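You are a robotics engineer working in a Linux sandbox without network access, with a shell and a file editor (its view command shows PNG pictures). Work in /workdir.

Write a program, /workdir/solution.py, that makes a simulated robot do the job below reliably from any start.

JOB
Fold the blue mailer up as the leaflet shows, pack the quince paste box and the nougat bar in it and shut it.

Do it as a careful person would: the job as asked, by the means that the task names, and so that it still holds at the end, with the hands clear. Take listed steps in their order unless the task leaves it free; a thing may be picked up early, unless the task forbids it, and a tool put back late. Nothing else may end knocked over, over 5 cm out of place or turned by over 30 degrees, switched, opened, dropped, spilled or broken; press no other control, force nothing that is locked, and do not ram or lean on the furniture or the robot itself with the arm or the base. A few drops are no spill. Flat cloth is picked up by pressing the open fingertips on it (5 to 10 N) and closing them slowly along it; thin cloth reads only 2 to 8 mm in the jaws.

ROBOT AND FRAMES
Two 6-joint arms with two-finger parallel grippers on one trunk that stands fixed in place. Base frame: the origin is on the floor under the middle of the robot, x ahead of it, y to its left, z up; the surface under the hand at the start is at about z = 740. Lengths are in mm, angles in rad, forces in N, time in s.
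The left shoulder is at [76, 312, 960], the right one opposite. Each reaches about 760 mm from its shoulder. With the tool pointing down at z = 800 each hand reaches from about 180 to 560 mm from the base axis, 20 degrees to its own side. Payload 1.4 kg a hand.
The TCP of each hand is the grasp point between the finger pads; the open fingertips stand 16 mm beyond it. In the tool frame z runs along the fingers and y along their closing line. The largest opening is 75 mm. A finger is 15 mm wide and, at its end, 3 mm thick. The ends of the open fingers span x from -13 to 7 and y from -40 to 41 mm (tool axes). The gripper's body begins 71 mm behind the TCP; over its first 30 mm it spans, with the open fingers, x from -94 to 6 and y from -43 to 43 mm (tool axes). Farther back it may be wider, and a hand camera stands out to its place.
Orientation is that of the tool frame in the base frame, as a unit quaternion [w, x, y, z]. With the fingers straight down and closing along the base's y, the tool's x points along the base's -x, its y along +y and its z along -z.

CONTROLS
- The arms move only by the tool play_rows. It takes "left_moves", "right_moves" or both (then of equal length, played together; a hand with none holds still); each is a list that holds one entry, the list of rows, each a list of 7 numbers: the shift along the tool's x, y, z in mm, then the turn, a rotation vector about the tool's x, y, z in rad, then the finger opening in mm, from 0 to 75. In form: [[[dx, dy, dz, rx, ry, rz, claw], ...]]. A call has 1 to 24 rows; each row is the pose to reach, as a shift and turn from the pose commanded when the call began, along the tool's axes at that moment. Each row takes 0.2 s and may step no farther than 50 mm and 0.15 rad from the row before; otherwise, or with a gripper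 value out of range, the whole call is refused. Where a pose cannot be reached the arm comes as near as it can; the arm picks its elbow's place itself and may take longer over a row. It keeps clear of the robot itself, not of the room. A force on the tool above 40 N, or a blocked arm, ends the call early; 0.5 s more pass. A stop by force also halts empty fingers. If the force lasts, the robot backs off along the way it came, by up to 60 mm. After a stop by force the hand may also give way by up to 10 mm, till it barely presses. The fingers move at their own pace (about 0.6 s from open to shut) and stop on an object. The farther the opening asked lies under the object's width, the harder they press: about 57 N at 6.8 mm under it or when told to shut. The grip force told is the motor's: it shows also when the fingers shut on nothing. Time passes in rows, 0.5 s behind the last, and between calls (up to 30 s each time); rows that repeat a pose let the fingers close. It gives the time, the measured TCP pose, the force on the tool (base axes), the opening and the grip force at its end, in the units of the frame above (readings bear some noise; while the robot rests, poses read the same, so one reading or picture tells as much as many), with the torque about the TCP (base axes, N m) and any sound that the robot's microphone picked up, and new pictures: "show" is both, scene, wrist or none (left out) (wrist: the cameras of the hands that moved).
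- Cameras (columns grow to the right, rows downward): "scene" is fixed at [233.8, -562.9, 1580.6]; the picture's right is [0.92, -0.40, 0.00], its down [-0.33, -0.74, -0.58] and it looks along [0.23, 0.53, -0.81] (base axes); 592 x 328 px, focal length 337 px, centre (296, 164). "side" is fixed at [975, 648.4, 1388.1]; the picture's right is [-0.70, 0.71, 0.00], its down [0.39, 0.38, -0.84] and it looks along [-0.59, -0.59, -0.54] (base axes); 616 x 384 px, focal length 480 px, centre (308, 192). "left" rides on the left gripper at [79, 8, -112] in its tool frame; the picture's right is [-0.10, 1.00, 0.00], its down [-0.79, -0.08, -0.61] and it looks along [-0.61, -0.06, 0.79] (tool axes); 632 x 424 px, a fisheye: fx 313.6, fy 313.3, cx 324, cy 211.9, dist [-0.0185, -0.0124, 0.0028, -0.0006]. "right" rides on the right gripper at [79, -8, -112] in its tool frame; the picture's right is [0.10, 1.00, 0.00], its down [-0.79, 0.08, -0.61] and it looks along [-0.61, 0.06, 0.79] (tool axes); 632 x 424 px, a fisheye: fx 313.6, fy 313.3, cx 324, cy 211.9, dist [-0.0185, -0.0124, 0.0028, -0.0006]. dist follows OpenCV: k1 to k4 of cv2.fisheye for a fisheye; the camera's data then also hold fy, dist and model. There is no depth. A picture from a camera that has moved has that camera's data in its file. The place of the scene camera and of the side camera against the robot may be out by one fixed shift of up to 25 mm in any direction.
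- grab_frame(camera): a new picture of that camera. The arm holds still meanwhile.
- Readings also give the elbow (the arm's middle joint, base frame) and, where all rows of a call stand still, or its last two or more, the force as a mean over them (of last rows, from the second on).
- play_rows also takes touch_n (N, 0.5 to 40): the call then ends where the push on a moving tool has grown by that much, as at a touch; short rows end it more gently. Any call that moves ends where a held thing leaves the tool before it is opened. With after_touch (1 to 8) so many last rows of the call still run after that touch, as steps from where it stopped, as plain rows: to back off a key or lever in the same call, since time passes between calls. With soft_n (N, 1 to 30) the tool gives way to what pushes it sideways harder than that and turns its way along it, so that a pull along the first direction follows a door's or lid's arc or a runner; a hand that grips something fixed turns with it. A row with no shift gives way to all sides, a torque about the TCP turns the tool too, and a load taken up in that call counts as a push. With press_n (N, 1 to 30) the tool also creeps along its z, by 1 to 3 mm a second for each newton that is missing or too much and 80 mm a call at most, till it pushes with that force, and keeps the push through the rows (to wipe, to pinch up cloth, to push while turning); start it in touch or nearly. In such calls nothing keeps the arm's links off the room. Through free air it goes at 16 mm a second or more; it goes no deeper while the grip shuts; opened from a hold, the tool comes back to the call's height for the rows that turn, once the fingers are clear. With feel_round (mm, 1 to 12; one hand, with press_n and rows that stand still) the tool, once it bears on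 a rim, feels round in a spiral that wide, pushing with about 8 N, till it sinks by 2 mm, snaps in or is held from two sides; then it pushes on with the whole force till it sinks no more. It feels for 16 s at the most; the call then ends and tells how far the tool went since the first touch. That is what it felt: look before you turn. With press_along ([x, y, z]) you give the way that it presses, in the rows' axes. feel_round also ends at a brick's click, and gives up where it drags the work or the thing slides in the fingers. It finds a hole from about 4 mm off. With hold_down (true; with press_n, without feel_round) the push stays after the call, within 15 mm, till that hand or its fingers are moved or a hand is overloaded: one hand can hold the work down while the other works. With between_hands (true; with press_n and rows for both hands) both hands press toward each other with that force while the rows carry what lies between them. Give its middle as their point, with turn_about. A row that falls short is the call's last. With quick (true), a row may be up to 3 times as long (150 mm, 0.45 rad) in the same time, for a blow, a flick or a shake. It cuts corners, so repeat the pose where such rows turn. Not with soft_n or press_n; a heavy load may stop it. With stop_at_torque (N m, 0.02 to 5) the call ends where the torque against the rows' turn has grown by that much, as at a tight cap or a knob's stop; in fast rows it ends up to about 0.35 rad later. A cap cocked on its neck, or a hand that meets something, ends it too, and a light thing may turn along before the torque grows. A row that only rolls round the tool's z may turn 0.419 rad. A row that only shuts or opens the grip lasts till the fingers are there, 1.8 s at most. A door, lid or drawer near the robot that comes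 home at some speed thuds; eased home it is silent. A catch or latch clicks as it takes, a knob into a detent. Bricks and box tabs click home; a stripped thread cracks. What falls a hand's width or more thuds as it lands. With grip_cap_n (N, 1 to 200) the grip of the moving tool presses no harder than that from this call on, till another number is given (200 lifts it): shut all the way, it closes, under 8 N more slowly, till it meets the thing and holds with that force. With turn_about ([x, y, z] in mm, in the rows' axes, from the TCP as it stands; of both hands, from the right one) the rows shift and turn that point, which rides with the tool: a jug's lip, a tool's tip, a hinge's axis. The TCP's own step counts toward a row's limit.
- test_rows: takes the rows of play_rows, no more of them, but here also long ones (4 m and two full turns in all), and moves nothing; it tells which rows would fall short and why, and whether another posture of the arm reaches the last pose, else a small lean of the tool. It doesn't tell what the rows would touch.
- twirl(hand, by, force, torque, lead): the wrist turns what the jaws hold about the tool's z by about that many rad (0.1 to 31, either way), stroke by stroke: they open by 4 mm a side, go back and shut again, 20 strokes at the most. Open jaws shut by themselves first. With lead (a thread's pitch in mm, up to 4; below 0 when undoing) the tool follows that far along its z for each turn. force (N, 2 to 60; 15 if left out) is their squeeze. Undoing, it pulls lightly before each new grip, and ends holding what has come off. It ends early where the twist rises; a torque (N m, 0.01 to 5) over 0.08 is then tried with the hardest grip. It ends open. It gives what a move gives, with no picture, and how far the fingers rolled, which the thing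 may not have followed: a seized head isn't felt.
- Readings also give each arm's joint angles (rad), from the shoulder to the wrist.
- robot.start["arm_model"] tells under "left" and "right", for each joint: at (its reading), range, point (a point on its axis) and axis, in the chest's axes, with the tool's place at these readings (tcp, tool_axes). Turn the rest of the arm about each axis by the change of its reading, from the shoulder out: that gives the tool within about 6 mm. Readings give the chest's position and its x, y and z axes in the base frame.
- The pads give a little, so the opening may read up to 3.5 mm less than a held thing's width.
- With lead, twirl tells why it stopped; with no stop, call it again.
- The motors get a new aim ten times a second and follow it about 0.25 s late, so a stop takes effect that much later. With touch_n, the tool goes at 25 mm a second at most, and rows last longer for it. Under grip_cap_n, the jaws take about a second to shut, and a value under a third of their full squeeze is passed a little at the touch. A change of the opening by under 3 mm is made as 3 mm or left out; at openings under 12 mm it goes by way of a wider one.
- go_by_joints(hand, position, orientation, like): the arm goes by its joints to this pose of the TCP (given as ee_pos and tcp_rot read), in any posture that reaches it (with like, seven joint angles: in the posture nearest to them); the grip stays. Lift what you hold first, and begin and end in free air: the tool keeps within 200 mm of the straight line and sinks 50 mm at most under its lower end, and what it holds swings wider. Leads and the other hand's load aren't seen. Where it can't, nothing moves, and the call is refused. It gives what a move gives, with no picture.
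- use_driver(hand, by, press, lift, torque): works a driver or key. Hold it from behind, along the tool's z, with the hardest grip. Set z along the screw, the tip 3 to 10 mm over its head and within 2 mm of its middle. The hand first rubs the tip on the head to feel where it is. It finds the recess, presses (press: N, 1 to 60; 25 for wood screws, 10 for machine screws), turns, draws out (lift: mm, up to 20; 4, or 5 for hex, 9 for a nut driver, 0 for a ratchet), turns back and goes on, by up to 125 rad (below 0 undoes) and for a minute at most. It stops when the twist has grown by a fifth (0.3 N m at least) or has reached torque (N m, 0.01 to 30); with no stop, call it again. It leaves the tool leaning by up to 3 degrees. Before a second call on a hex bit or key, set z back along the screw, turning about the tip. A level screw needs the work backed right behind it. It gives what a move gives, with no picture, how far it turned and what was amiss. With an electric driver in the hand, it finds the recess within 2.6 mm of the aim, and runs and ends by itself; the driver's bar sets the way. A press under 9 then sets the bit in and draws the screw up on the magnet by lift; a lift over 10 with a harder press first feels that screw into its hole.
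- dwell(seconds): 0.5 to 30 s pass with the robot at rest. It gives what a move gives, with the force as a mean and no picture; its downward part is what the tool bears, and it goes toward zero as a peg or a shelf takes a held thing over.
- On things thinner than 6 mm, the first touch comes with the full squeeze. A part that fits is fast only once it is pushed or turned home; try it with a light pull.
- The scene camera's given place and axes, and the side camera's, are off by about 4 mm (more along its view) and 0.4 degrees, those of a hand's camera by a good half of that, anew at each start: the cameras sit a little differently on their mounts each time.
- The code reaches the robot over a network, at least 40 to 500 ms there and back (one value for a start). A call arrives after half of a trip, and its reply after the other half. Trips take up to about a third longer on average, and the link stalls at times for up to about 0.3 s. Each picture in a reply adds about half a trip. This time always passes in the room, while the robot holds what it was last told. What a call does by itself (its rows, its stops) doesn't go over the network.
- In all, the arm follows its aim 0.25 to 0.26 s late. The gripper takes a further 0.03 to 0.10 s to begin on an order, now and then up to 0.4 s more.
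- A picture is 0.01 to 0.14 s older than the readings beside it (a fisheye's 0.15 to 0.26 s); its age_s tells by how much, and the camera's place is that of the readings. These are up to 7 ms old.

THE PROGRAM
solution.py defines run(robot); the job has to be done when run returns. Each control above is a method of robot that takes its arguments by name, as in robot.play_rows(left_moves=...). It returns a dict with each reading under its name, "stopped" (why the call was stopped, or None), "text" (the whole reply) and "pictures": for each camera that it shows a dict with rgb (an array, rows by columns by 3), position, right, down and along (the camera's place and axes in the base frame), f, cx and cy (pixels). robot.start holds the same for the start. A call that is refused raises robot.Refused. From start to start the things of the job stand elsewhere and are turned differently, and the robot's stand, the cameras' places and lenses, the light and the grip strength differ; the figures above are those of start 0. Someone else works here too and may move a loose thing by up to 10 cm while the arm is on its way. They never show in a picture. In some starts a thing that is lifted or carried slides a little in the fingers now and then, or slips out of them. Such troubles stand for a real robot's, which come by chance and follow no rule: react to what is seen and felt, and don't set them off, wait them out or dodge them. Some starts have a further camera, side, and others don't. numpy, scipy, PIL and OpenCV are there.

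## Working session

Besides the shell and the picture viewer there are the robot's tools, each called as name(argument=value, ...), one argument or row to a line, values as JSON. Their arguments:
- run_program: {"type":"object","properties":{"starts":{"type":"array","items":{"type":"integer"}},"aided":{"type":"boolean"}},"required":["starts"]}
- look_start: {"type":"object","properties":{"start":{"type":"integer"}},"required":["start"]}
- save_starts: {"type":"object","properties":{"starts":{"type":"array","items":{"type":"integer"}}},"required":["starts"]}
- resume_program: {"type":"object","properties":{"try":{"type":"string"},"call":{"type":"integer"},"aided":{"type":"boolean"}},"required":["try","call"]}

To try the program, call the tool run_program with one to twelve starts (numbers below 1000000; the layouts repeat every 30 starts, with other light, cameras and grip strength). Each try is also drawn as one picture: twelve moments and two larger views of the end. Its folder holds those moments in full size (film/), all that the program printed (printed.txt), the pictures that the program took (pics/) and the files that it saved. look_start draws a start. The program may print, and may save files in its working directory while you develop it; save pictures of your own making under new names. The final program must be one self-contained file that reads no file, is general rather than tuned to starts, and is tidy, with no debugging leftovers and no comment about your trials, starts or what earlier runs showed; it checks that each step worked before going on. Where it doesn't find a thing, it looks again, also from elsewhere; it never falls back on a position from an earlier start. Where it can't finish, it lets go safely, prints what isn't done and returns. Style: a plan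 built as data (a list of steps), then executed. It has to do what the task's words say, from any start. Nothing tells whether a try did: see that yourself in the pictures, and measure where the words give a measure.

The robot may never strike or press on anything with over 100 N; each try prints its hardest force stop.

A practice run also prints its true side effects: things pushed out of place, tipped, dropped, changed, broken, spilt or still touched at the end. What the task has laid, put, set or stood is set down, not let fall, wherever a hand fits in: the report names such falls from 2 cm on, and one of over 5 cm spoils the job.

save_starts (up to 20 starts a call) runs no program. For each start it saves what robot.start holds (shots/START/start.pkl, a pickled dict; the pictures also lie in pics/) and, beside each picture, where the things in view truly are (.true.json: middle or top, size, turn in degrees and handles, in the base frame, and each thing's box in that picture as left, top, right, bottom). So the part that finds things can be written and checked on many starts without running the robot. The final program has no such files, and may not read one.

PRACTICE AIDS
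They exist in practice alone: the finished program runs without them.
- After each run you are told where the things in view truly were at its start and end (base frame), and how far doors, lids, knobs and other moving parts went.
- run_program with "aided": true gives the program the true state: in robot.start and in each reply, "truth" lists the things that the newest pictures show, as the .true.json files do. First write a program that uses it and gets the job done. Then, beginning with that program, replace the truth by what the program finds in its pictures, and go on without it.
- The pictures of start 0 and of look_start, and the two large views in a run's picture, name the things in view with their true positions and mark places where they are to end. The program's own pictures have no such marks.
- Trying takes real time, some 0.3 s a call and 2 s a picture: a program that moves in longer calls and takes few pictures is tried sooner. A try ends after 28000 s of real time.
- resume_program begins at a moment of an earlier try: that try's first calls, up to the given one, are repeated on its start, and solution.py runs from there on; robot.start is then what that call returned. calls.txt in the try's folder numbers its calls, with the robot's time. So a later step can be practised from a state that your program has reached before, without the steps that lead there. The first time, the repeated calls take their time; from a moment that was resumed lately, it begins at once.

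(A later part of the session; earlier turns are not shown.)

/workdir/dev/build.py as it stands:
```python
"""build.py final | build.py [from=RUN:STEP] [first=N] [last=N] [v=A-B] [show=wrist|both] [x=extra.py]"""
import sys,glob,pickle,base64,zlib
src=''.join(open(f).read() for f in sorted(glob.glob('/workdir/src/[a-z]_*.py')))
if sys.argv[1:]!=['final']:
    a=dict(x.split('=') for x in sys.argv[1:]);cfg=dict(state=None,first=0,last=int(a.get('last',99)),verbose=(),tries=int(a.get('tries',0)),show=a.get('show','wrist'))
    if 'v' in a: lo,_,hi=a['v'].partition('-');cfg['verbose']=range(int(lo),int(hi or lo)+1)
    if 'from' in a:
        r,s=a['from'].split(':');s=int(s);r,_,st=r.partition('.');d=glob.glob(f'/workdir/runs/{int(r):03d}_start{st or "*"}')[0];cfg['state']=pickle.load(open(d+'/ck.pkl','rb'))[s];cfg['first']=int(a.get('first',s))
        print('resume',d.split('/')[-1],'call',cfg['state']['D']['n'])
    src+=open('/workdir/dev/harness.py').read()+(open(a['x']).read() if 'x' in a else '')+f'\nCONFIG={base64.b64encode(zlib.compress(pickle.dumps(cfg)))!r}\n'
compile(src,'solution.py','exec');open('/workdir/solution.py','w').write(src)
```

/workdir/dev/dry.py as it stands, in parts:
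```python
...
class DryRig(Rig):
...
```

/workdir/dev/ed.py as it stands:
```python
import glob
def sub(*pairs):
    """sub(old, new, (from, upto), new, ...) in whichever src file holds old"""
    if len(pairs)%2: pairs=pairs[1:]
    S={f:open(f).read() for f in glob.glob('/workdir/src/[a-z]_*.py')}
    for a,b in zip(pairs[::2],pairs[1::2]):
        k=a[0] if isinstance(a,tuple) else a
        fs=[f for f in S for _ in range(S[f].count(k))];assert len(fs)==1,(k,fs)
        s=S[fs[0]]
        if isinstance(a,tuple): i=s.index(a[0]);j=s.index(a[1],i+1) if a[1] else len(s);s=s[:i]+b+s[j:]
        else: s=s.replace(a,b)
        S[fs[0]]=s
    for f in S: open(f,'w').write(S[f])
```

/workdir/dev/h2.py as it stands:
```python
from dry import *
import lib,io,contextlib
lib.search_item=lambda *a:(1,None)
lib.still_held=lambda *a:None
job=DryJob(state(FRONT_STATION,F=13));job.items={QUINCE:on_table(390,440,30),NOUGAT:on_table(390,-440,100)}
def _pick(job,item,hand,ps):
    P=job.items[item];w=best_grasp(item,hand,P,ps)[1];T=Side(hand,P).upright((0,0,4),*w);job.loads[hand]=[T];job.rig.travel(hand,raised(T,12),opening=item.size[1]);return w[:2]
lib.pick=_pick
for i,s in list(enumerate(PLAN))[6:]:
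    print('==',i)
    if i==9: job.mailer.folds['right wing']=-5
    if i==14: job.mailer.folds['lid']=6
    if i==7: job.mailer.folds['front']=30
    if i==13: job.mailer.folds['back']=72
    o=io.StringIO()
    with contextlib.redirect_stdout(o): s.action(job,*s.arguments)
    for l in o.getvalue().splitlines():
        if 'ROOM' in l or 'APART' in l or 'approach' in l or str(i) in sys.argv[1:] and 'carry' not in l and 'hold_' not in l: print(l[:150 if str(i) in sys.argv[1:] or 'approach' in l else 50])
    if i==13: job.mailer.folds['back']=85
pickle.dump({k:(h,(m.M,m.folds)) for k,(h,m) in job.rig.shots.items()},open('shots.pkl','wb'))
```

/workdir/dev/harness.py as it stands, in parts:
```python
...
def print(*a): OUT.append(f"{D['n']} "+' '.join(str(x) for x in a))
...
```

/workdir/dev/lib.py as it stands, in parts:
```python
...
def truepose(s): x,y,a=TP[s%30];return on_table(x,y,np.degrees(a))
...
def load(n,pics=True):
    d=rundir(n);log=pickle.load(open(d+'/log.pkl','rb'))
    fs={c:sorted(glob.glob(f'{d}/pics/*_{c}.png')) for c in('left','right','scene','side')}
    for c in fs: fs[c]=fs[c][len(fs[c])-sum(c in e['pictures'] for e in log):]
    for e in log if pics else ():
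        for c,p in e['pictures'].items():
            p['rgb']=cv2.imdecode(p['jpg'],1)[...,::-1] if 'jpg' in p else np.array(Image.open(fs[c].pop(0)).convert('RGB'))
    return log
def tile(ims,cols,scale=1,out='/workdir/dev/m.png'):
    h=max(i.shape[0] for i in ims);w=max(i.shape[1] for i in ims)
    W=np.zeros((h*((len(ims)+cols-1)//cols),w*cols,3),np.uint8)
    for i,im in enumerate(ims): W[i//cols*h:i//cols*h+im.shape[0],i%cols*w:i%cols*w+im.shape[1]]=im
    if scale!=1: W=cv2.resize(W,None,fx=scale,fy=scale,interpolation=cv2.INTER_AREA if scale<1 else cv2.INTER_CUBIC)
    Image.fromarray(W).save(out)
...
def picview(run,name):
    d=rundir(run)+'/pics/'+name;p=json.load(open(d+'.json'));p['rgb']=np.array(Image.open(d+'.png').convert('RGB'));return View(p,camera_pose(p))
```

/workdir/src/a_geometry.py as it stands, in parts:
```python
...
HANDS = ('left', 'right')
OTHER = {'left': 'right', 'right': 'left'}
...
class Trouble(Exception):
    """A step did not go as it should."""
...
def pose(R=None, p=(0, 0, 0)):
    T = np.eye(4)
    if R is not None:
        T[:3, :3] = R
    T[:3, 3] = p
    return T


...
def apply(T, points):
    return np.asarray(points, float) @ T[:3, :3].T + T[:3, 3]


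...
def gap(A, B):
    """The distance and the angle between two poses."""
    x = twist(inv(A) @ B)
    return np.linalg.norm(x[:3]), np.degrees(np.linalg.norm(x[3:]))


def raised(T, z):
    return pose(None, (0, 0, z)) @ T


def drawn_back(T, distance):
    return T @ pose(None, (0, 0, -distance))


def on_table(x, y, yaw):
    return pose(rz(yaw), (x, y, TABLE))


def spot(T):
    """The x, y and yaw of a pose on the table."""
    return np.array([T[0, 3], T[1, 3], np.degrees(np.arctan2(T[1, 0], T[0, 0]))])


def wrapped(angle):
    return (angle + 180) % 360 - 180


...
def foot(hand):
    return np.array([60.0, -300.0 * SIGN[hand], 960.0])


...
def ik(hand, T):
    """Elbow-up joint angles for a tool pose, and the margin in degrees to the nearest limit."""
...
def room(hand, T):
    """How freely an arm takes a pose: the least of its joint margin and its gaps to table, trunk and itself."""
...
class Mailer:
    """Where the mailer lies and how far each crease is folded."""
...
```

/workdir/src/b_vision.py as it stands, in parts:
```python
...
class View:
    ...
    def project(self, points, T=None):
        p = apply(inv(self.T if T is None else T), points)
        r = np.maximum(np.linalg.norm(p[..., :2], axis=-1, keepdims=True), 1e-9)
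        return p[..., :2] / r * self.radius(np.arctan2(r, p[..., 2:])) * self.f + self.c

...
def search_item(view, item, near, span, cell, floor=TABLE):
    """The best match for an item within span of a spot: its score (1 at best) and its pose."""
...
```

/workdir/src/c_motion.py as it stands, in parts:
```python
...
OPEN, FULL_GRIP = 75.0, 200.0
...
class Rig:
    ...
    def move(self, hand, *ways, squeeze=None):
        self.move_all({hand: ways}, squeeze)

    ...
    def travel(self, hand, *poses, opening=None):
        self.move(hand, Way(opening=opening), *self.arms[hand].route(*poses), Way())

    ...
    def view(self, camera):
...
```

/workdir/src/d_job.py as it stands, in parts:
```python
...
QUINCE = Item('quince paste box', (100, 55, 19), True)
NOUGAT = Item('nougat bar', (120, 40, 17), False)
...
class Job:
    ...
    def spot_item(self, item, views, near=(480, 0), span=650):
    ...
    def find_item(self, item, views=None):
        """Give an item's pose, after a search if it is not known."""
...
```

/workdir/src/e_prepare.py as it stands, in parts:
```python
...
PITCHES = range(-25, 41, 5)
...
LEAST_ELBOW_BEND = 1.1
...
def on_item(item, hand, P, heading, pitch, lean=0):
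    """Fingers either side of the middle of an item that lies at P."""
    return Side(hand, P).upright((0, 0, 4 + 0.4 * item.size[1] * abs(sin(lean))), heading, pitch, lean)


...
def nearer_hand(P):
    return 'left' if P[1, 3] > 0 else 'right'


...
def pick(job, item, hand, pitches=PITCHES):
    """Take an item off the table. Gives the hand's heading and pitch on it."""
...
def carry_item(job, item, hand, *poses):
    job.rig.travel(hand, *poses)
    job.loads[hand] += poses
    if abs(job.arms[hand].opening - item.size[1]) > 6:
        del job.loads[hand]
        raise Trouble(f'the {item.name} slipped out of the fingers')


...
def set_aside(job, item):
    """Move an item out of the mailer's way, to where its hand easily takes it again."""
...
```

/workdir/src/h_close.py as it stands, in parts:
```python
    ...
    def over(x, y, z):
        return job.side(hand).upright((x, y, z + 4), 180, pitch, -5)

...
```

```bash
cd /workdir/dev; cat > t2.py <<'E'
from ed import sub
sub(('''    rig, arm = job.rig, job.arms[hand]

    def grasp(P):''','''    rig.move(hand, raised(T, 28)'''),'''    rig, arm, P = job.rig, job.arms[hand], job.items.pop(item)
    for height in (100, 50, 50, 50, 50):
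        heading, pitch, lean = best_grasp(item, hand, P, pitches, arm.goal if height < 100 else None)[1]
        rig.travel(hand, drawn_back(on_item(item, hand, P, heading, pitch, lean), height), opening=OPEN)
        if not job.spot_item(item, [rig.view(hand)], spot(P), 130):
            raise Trouble(f'the {item.name} is no longer where it was')
        x, y, yaw = spot(job.items.pop(item)) - spot(P)
        change = (x, y, wrapped(2 * yaw) / 2)
        P = on_table(*spot(P) + change)
        if height < 100 and np.linalg.norm(change) < 8:
            break
    else:
        raise Trouble(f'the {item.name} does not lie still')
    T = on_item(item, hand, P, heading, pitch, lean)
'''),
E
cat > t2.py <<'E'
from ed import sub
sub(('''    rig, arm = job.rig, job.arms[hand]

    def grasp(P):''','''    rig.move(hand, raised(T, 28)'''),'''    rig, arm, P = job.rig, job.arms[hand], job.items.pop(item)
    for height in (100, 50, 50, 50, 50):
        heading, pitch, lean = best_grasp(item, hand, P, pitches, arm.goal if height < 100 else None)[1]
        rig.travel(hand, drawn_back(on_item(item, hand, P, heading, pitch, lean), height), opening=OPEN)
        if not job.spot_item(item, [rig.view(hand)], spot(P), 130):
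            raise Trouble(f'the {item.name} is no longer where it was')
        x, y, yaw = spot(job.items.pop(item)) - spot(P)
        change = (x, y, wrapped(2 * yaw) / 2)
        P = on_table(*(spot(P) + change))
        if height < 100 and np.linalg.norm(change) < 8:
            break
    else:
        raise Trouble(f'the {item.name} does not lie still')
    T = on_item(item, hand, P, heading, pitch, lean)
''',
("def best_grasp","    return max(map(merit"),'''def best_grasp(item, hand, P, pitches=PITCHES, like=None):
    """The best way to take an item that lies at P, by preference like a given pose: its merit, heading, pitch and lean."""
    def merit(way):
        T = on_item(item, hand, P, *way)
        effort = 0.1 * abs(way[1]) + 0.5 * abs(way[2]) + (0 if like is None else gap(T, like)[1] / 40)
        return min(room(hand, T), room(hand, drawn_back(T, 50)), 10) - effort, way

''')
E
python3 t2.py; sed -n '/^def pick/,/^def carry_item/p' ../src/e_prepare.py | head -24;  sed -n 66,130p ../runs/069_start143/calls.txt | awk '{printf "%s:%s:%s ",$1,$2,substr($4,1,2)}'; ls ../runs/069_start143/pics/*left.png | xargs -n1 basename | head -24 | tr '\n' ' '
```

```text
def pick(job, item, hand, pitches=PITCHES):
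    """Take an item off the table. Gives the hand's heading and pitch on it."""
    rig, arm, P = job.rig, job.arms[hand], job.items.pop(item)
    for height in (100, 50, 50, 50, 50):
        heading, pitch, lean = best_grasp(item, hand, P, pitches, arm.goal if height < 100 else None)[1]
        rig.travel(hand, drawn_back(on_item(item, hand, P, heading, pitch, lean), height), opening=OPEN)
        if not job.spot_item(item, [rig.view(hand)], spot(P), 130):
            raise Trouble(f'the {item.name} is no longer where it was')
        x, y, yaw = spot(job.items.pop(item)) - spot(P)
        change = (x, y, wrapped(2 * yaw) / 2)
        P = on_table(*(spot(P) + change))
        if height < 100 and np.linalg.norm(change) < 8:
            break
    else:
        raise Trouble(f'the {item.name} does not lie still')
    T = on_item(item, hand, P, heading, pitch, lean)
    rig.move(hand, raised(T, 28), Way(opening=item.size[1] + 20 if lean else OPEN))
    rig.settle(hand)
    rig.move(hand, Way(T, pace=6), Way())
    rig.move(hand, Way(opening=0, rows=8), squeeze=8)
    if abs(arm.opening - item.size[1]) > 6:
        raise Trouble(f'the fingers missed the {item.name}')
    job.loads[hand] = [T]
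    rig.move(hand, Way(raised(T, 12), pace=5))
66:134.7:pl 67:135.7:go 68:139.8:pl 69:141.1:dw 70:141.4:gr 71:144.2:pl 72:145.5:dw 73:145.8:gr 74:149.5:pl 75:150.5:go 76:171.0:pl 77:172.3:dw 78:172.6:gr 79:176.0:pl 80:177.3:dw 81:177.6:gr 82:179.9:pl 83:180.9:pl 84:182.3:pl 85:184.4:pl 86:191.4:pl 87:193.1:pl 88:195.7:pl 89:198.2:pl 90:199.2:pl 91:201.4:go 92:202.7:dw 93:203.0:gr 94:203.5:gr 95:204.7:gr 96:205.2:gr 97:209.0:pl 98:210.3:dw 99:210.7:gr 100:213.5:pl 101:214.8:dw 102:215.1:gr 103:218.7:pl 104:219.8:go 105:223.4:pl 106:224.7:dw 107:225.0:gr 108:227.9:pl 109:229.2:dw 110:229.5:gr 111:233.1:pl 112:234.2:go 113:246.2:pl 114:247.5:dw 115:247.8:gr 116:251.2:pl 117:252.6:dw 118:252.9:gr 119:255.4:pl 120:256.5:pl 121:257.5:pl 122:259.5:pl 123:263.6:pl 124:265.1:pl 125:270.1:pl 126:272.4:pl 127:275.6:pl 128:276.9:dw 129:277.2:gr 130:282.3:pl 000_left.png 007_left.png 009_left.png 014_left.png 019_left.png 023_left.png 028_left.png 032_left.png 036_left.png 073_left.png 078_left.png 082_left.png 098_left.png 101_left.png 116_left.png 118_left.png 122_left.png 126_left.png 141_left.png 144_left.png 157_left.png 185_left.png 189_left.png 199_left.png xargs: basename: terminated by signal 13
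```

```bash
cd /workdir/dev; cat > t1.py <<'E'
from lib import *
ims=[]
for n in ('098_left','101_left','141_left','144_left'):
    v=picview('69.143',n);s,P=search_item(v,QUINCE,(593,258),130,5);s2,P2=search_item(v,QUINCE,spot(P),16,2)
    print(n,v.T[:3,3],round(s,2),spot(P),round(s2,2),spot(P2))
    im=v.rgb.astype(np.uint8).copy();cv2.polylines(im,[v.project(apply(P2,[(-50,-27,19),(50,-27,19),(50,27,19),(-50,27,19)])).astype(np.int32)],True,(255,0,0));ims.append(im[::-1,::-1])
tile(ims,2,.6)
print(best_grasp(QUINCE,'left',on_table(593,258,-168)))
E
python3 t1.py
```

```text
098_left [475.7 239.3 955.5] 0.74 [603.  258.    7.5] 0.83 [601. 256.   9.]
101_left [484.7 239.8 906.6] 0.77 [598.  258.    7.5] 0.81 [598. 256.   9.]
141_left [475.3 241.  952.2] 0.75 [603.  258.    7.5] 0.83 [601. 256.   9.]
144_left [483.2 240.6 901.4] 0.74 [603.  258.    7.5] 0.82 [599. 256.   9.]
(8.5, (0, 15, 0))
```

View /workdir/dev/m.png

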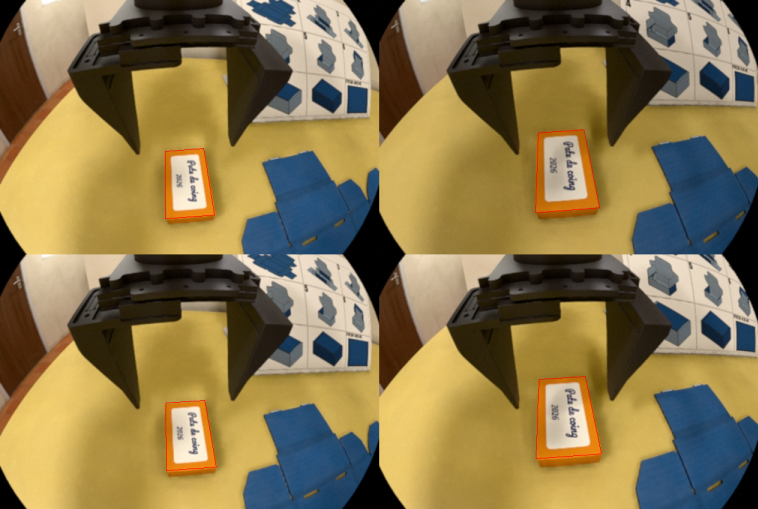

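```bash
cd /workdir/dev; cat > t2.py <<'E'
from ed import sub
sub('''        effort = 0.1 * abs(way[1]) + 0.5 * abs(way[2]) + (0 if like is None else gap(T, like)[1] / 40)
''','''        stretch = max(LEAST_ELBOW_BEND - ik(hand, T)[0][2], 0)
        effort = 0.1 * abs(way[1]) + 0.5 * abs(way[2]) + 25 * stretch ** 2 + (0 if like is None else gap(T, like)[1] / 40)
''')
E
python3 t2.py; cat > t1.py <<'E'
from lib import *
o=[]
for s in range(30):
    T={}
    for f in glob.glob(f'/workdir/shots/{s}/**/*.true.json',recursive=True):
        j=json.load(open(f))
        for t in (j if isinstance(j,list) else j['things']): T[t['name']]=t
    for it in (QUINCE,NOUGAT):
        if it.name not in T: o.append(f'{s}{it.name[0]} unseen');continue
        t=T[it.name];P=on_table(*t['centre'][:2],t['yaw']);h=nearer_hand(P);m,w=best_grasp(it,h,P)
        if m<7.6 or (h=='left')!=(it is QUINCE): o.append(f"{s}{it.name[0]} {h[0]} {spot(P).round()} {m:.1f} {w} q2={ik(h,on_item(it,h,P,*w))[0][2]:.2f} other {best_grasp(it,OTHER[h],P)[0]:.0f}")
print('\n'.join(o))
E
python3 t1.py
```

```text
2n r [ 637. -241. -102.] 1.9 (0, -5, 13) q2=0.89 other -105
3q l [703. 348. 107.] -50.5 (180, -10, 13) q2=0.24 other -184
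5q l [590. 311.  98.] 6.4 (180, 0, 7) q2=1.02 other -105
12q l [668. 288. 173.] 6.3 (0, 35, 0) q2=1.00 other -129
17n l [232.  36. -92.] -2.3 (180, 10, 13) q2=1.97 other -2
20q l [ 589.  392. -113.] 7.0 (0, 25, 0) q2=0.96 other -126
21q l [605. 323. 151.] 7.5 (0, 25, 0) q2=1.10 other -152
21n r [ 626. -172.  110.] 0.3 (0, 0, -13) q2=0.74 other -56
27n r [ 654. -172. -153.] 6.1 (180, 35, 0) q2=0.97 other -96
```

```bash
cd /workdir/dev; cat > t2.py <<'E'
from ed import sub
sub('''def draw_nearer(job, item):''','''def crowded(job, hand, item):
    """Whether another item lies on a hand's side of the table."""
    return any(nearer_hand(P) == hand for other, P in job.items.items() if other != item)


def draw_nearer(job, item, hand):''',
'''    P = job.items.pop(item)
    hand = nearer_hand(P)
''','''    P = job.items.pop(item)
''',
'''    hand = nearer_hand(job.find_item(item))
    for _ in range(3):''','''    hand = max(HANDS, key=lambda hand: best_grasp(item, hand, job.find_item(item))[0] - 4 * crowded(job, hand, item))
    for _ in range(3):''',
"draw_nearer(job, item)\n","draw_nearer(job, item, hand)\n",
'''    T = place @ held
    carry_item(job, item, hand, raised(job.arms[hand].goal, 15), raised(T, 27))
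''','''    T, extra = place @ held, 10 * crowded(job, hand, item)
    carry_item(job, item, hand, raised(job.arms[hand].goal, 15 + extra), raised(T, 27 + extra))
''',
'''        pitch = pick(job, item, hand, (15, 20, 25))[1]
        carry_item(job, item, hand, raised(job.arms[hand].goal, 15), over(280, 70, 30), over(220, -15, 35))
''','''        pitch, extra = pick(job, item, hand, (15, 20, 25))[1], 10 * crowded(job, hand, item)
        carry_item(job, item, hand, raised(job.arms[hand].goal, 15 + extra), over(280, 70, 28 + extra), over(220, -15, 35))
''')
E
python3 t2.py; cat > t1.py <<'E'
from lib import *
ims=[]
for s in (127,130):
    im=np.array(Image.open(f'/workdir/runs/069_start{s}/film.png').convert('RGB'));ims.append(im[400:600,640:1280])
    fs=sorted(glob.glob(f'/workdir/runs/069_start{s}/pics/*_left.png'),key=lambda f:int(f.split('/')[-1].split('_')[0]))
    ims.append(np.hstack([cv2.resize(np.array(Image.open(f).convert('RGB'))[::-1,::-1][170:424,110:516],(320,200)) for f in (fs[-2],fs[-1])]))
tile(ims,2)
E
python3 t1.py; sed -n '/^class DryJob/,$p' dry.py | head -40
```

```text
class DryJob(Job):
    def __init__(s,m):
        global Rig
        real,Rig=Rig,lambda robot:DryRig(s);Job.__init__.__globals__['Rig']=Rig;Job.__init__(s,None);Rig=Job.__init__.__globals__['Rig']=real;s.mailer=m
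    def look(s,*a,**k): return 0
    def spot_item(s,*a,**k): return True
import lib
def _pinch(job,hand,what,thickness=3): job.arms[hand].opening=thickness
lib.check_pinch=_pinch
```

View /workdir/dev/m.png

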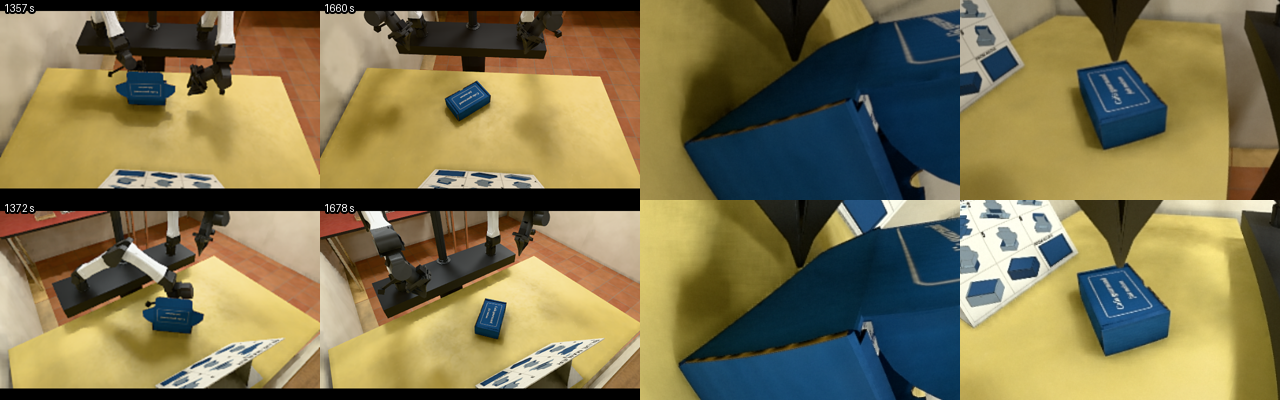

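```bash
cd /workdir/dev; cat > h3.py <<'E'
from dry import *
import lib,io,contextlib
class J(DryJob):
    def spot_item(s,item,views,near=None,span=0):
        s.items[item]=on_table(*(np.array(near)+(1,1,181)));return True
    def find_item(s,item,views=None):
        if item not in s.items:
            P=s.last[item];d=P[:3,3]-foot(nearer_hand(P));d[2]=0;s.items[item]=s.last[item]=pose(None,-90*d/np.linalg.norm(d))@P;print('DRAWN')
        return s.items[item]
_m=DryRig.move_all
def mv(s,ways,squeeze=None):
    _m(s,ways,squeeze)
    for h in ways:
        if squeeze==8 or h in job.loads: s.arms[h].opening=cur.size[1]
DryRig.move_all=mv
for s in range(30):
    T={}
    for f in glob.glob(f'/workdir/shots/{s}/**/*.true.json',recursive=True):
        j=json.load(open(f))
        for t in (j if isinstance(j,list) else j['things']): T[t['name']]=t
    job=J(Mailer(truepose(s)));job.items={it:on_table(*T[it.name]['centre'][:2],T[it.name]['yaw']) for it in (QUINCE,NOUGAT)};job.last=dict(job.items)
    for cur in (QUINCE,NOUGAT):
        o=io.StringIO()
        with contextlib.redirect_stdout(o): set_aside(job,cur)
        bad=[' '.join(l.split()[1:5]) or l for l in o.getvalue().splitlines() if 'ROOM' in l or 'DRAWN' in l or 'APART' in l]
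        p=spot(job.items[cur]).round()
        if bad or abs(abs(p[1])-440)>5 or abs(p[0]-390)>5: print(s,cur.name[0],p,bad)
E
python3 h3.py
```

```text
3 q [391. 441. -59.] ['DRAWN']
17 n [ 391. -439.   61.] ["pick:108 ROOM(7, 'r', 0)", "pick:110 ROOM(6, 'r', 0)", "pick:111 ROOM(6, 'r', 0)", "pick:115 ROOM(6, 'r', 0)", "carry_item:120 ROOM(6, 'r', 0)"]
19 q [ 351.  441. -179.] []
27 q [391. 501. 121.] []
```

```bash
cd /workdir/dev; cat > t2.py <<'E'
from ed import sub
sub('''    hand = max(HANDS, key=lambda hand: best_grasp(item, hand, job.find_item(item))[0] - 4 * crowded(job, hand, item))
''','''    (lesser, spare), (best, hand) = sorted(
        (best_grasp(item, hand, job.find_item(item))[0] - 4 * crowded(job, hand, item), hand) for hand in HANDS)
    if job.attempt >= 3 and best < 3 and lesser > -10:
        hand = spare
''')
E
python3 t2.py; python3 h3.py | cut -c1-60; python3 h2.py | grep -c ROOM; python3 build.py final; rm -rf ../src_070; cp -r ../src ../src_070
```

```text
3 q [391. 441. -59.] ['DRAWN']
17 n [ 391. -439.   61.] ["pick:108 ROOM(7, 'r', 0)", "pick:
19 q [ 351.  441. -179.] []
27 q [391. 501. 121.] []
9
```

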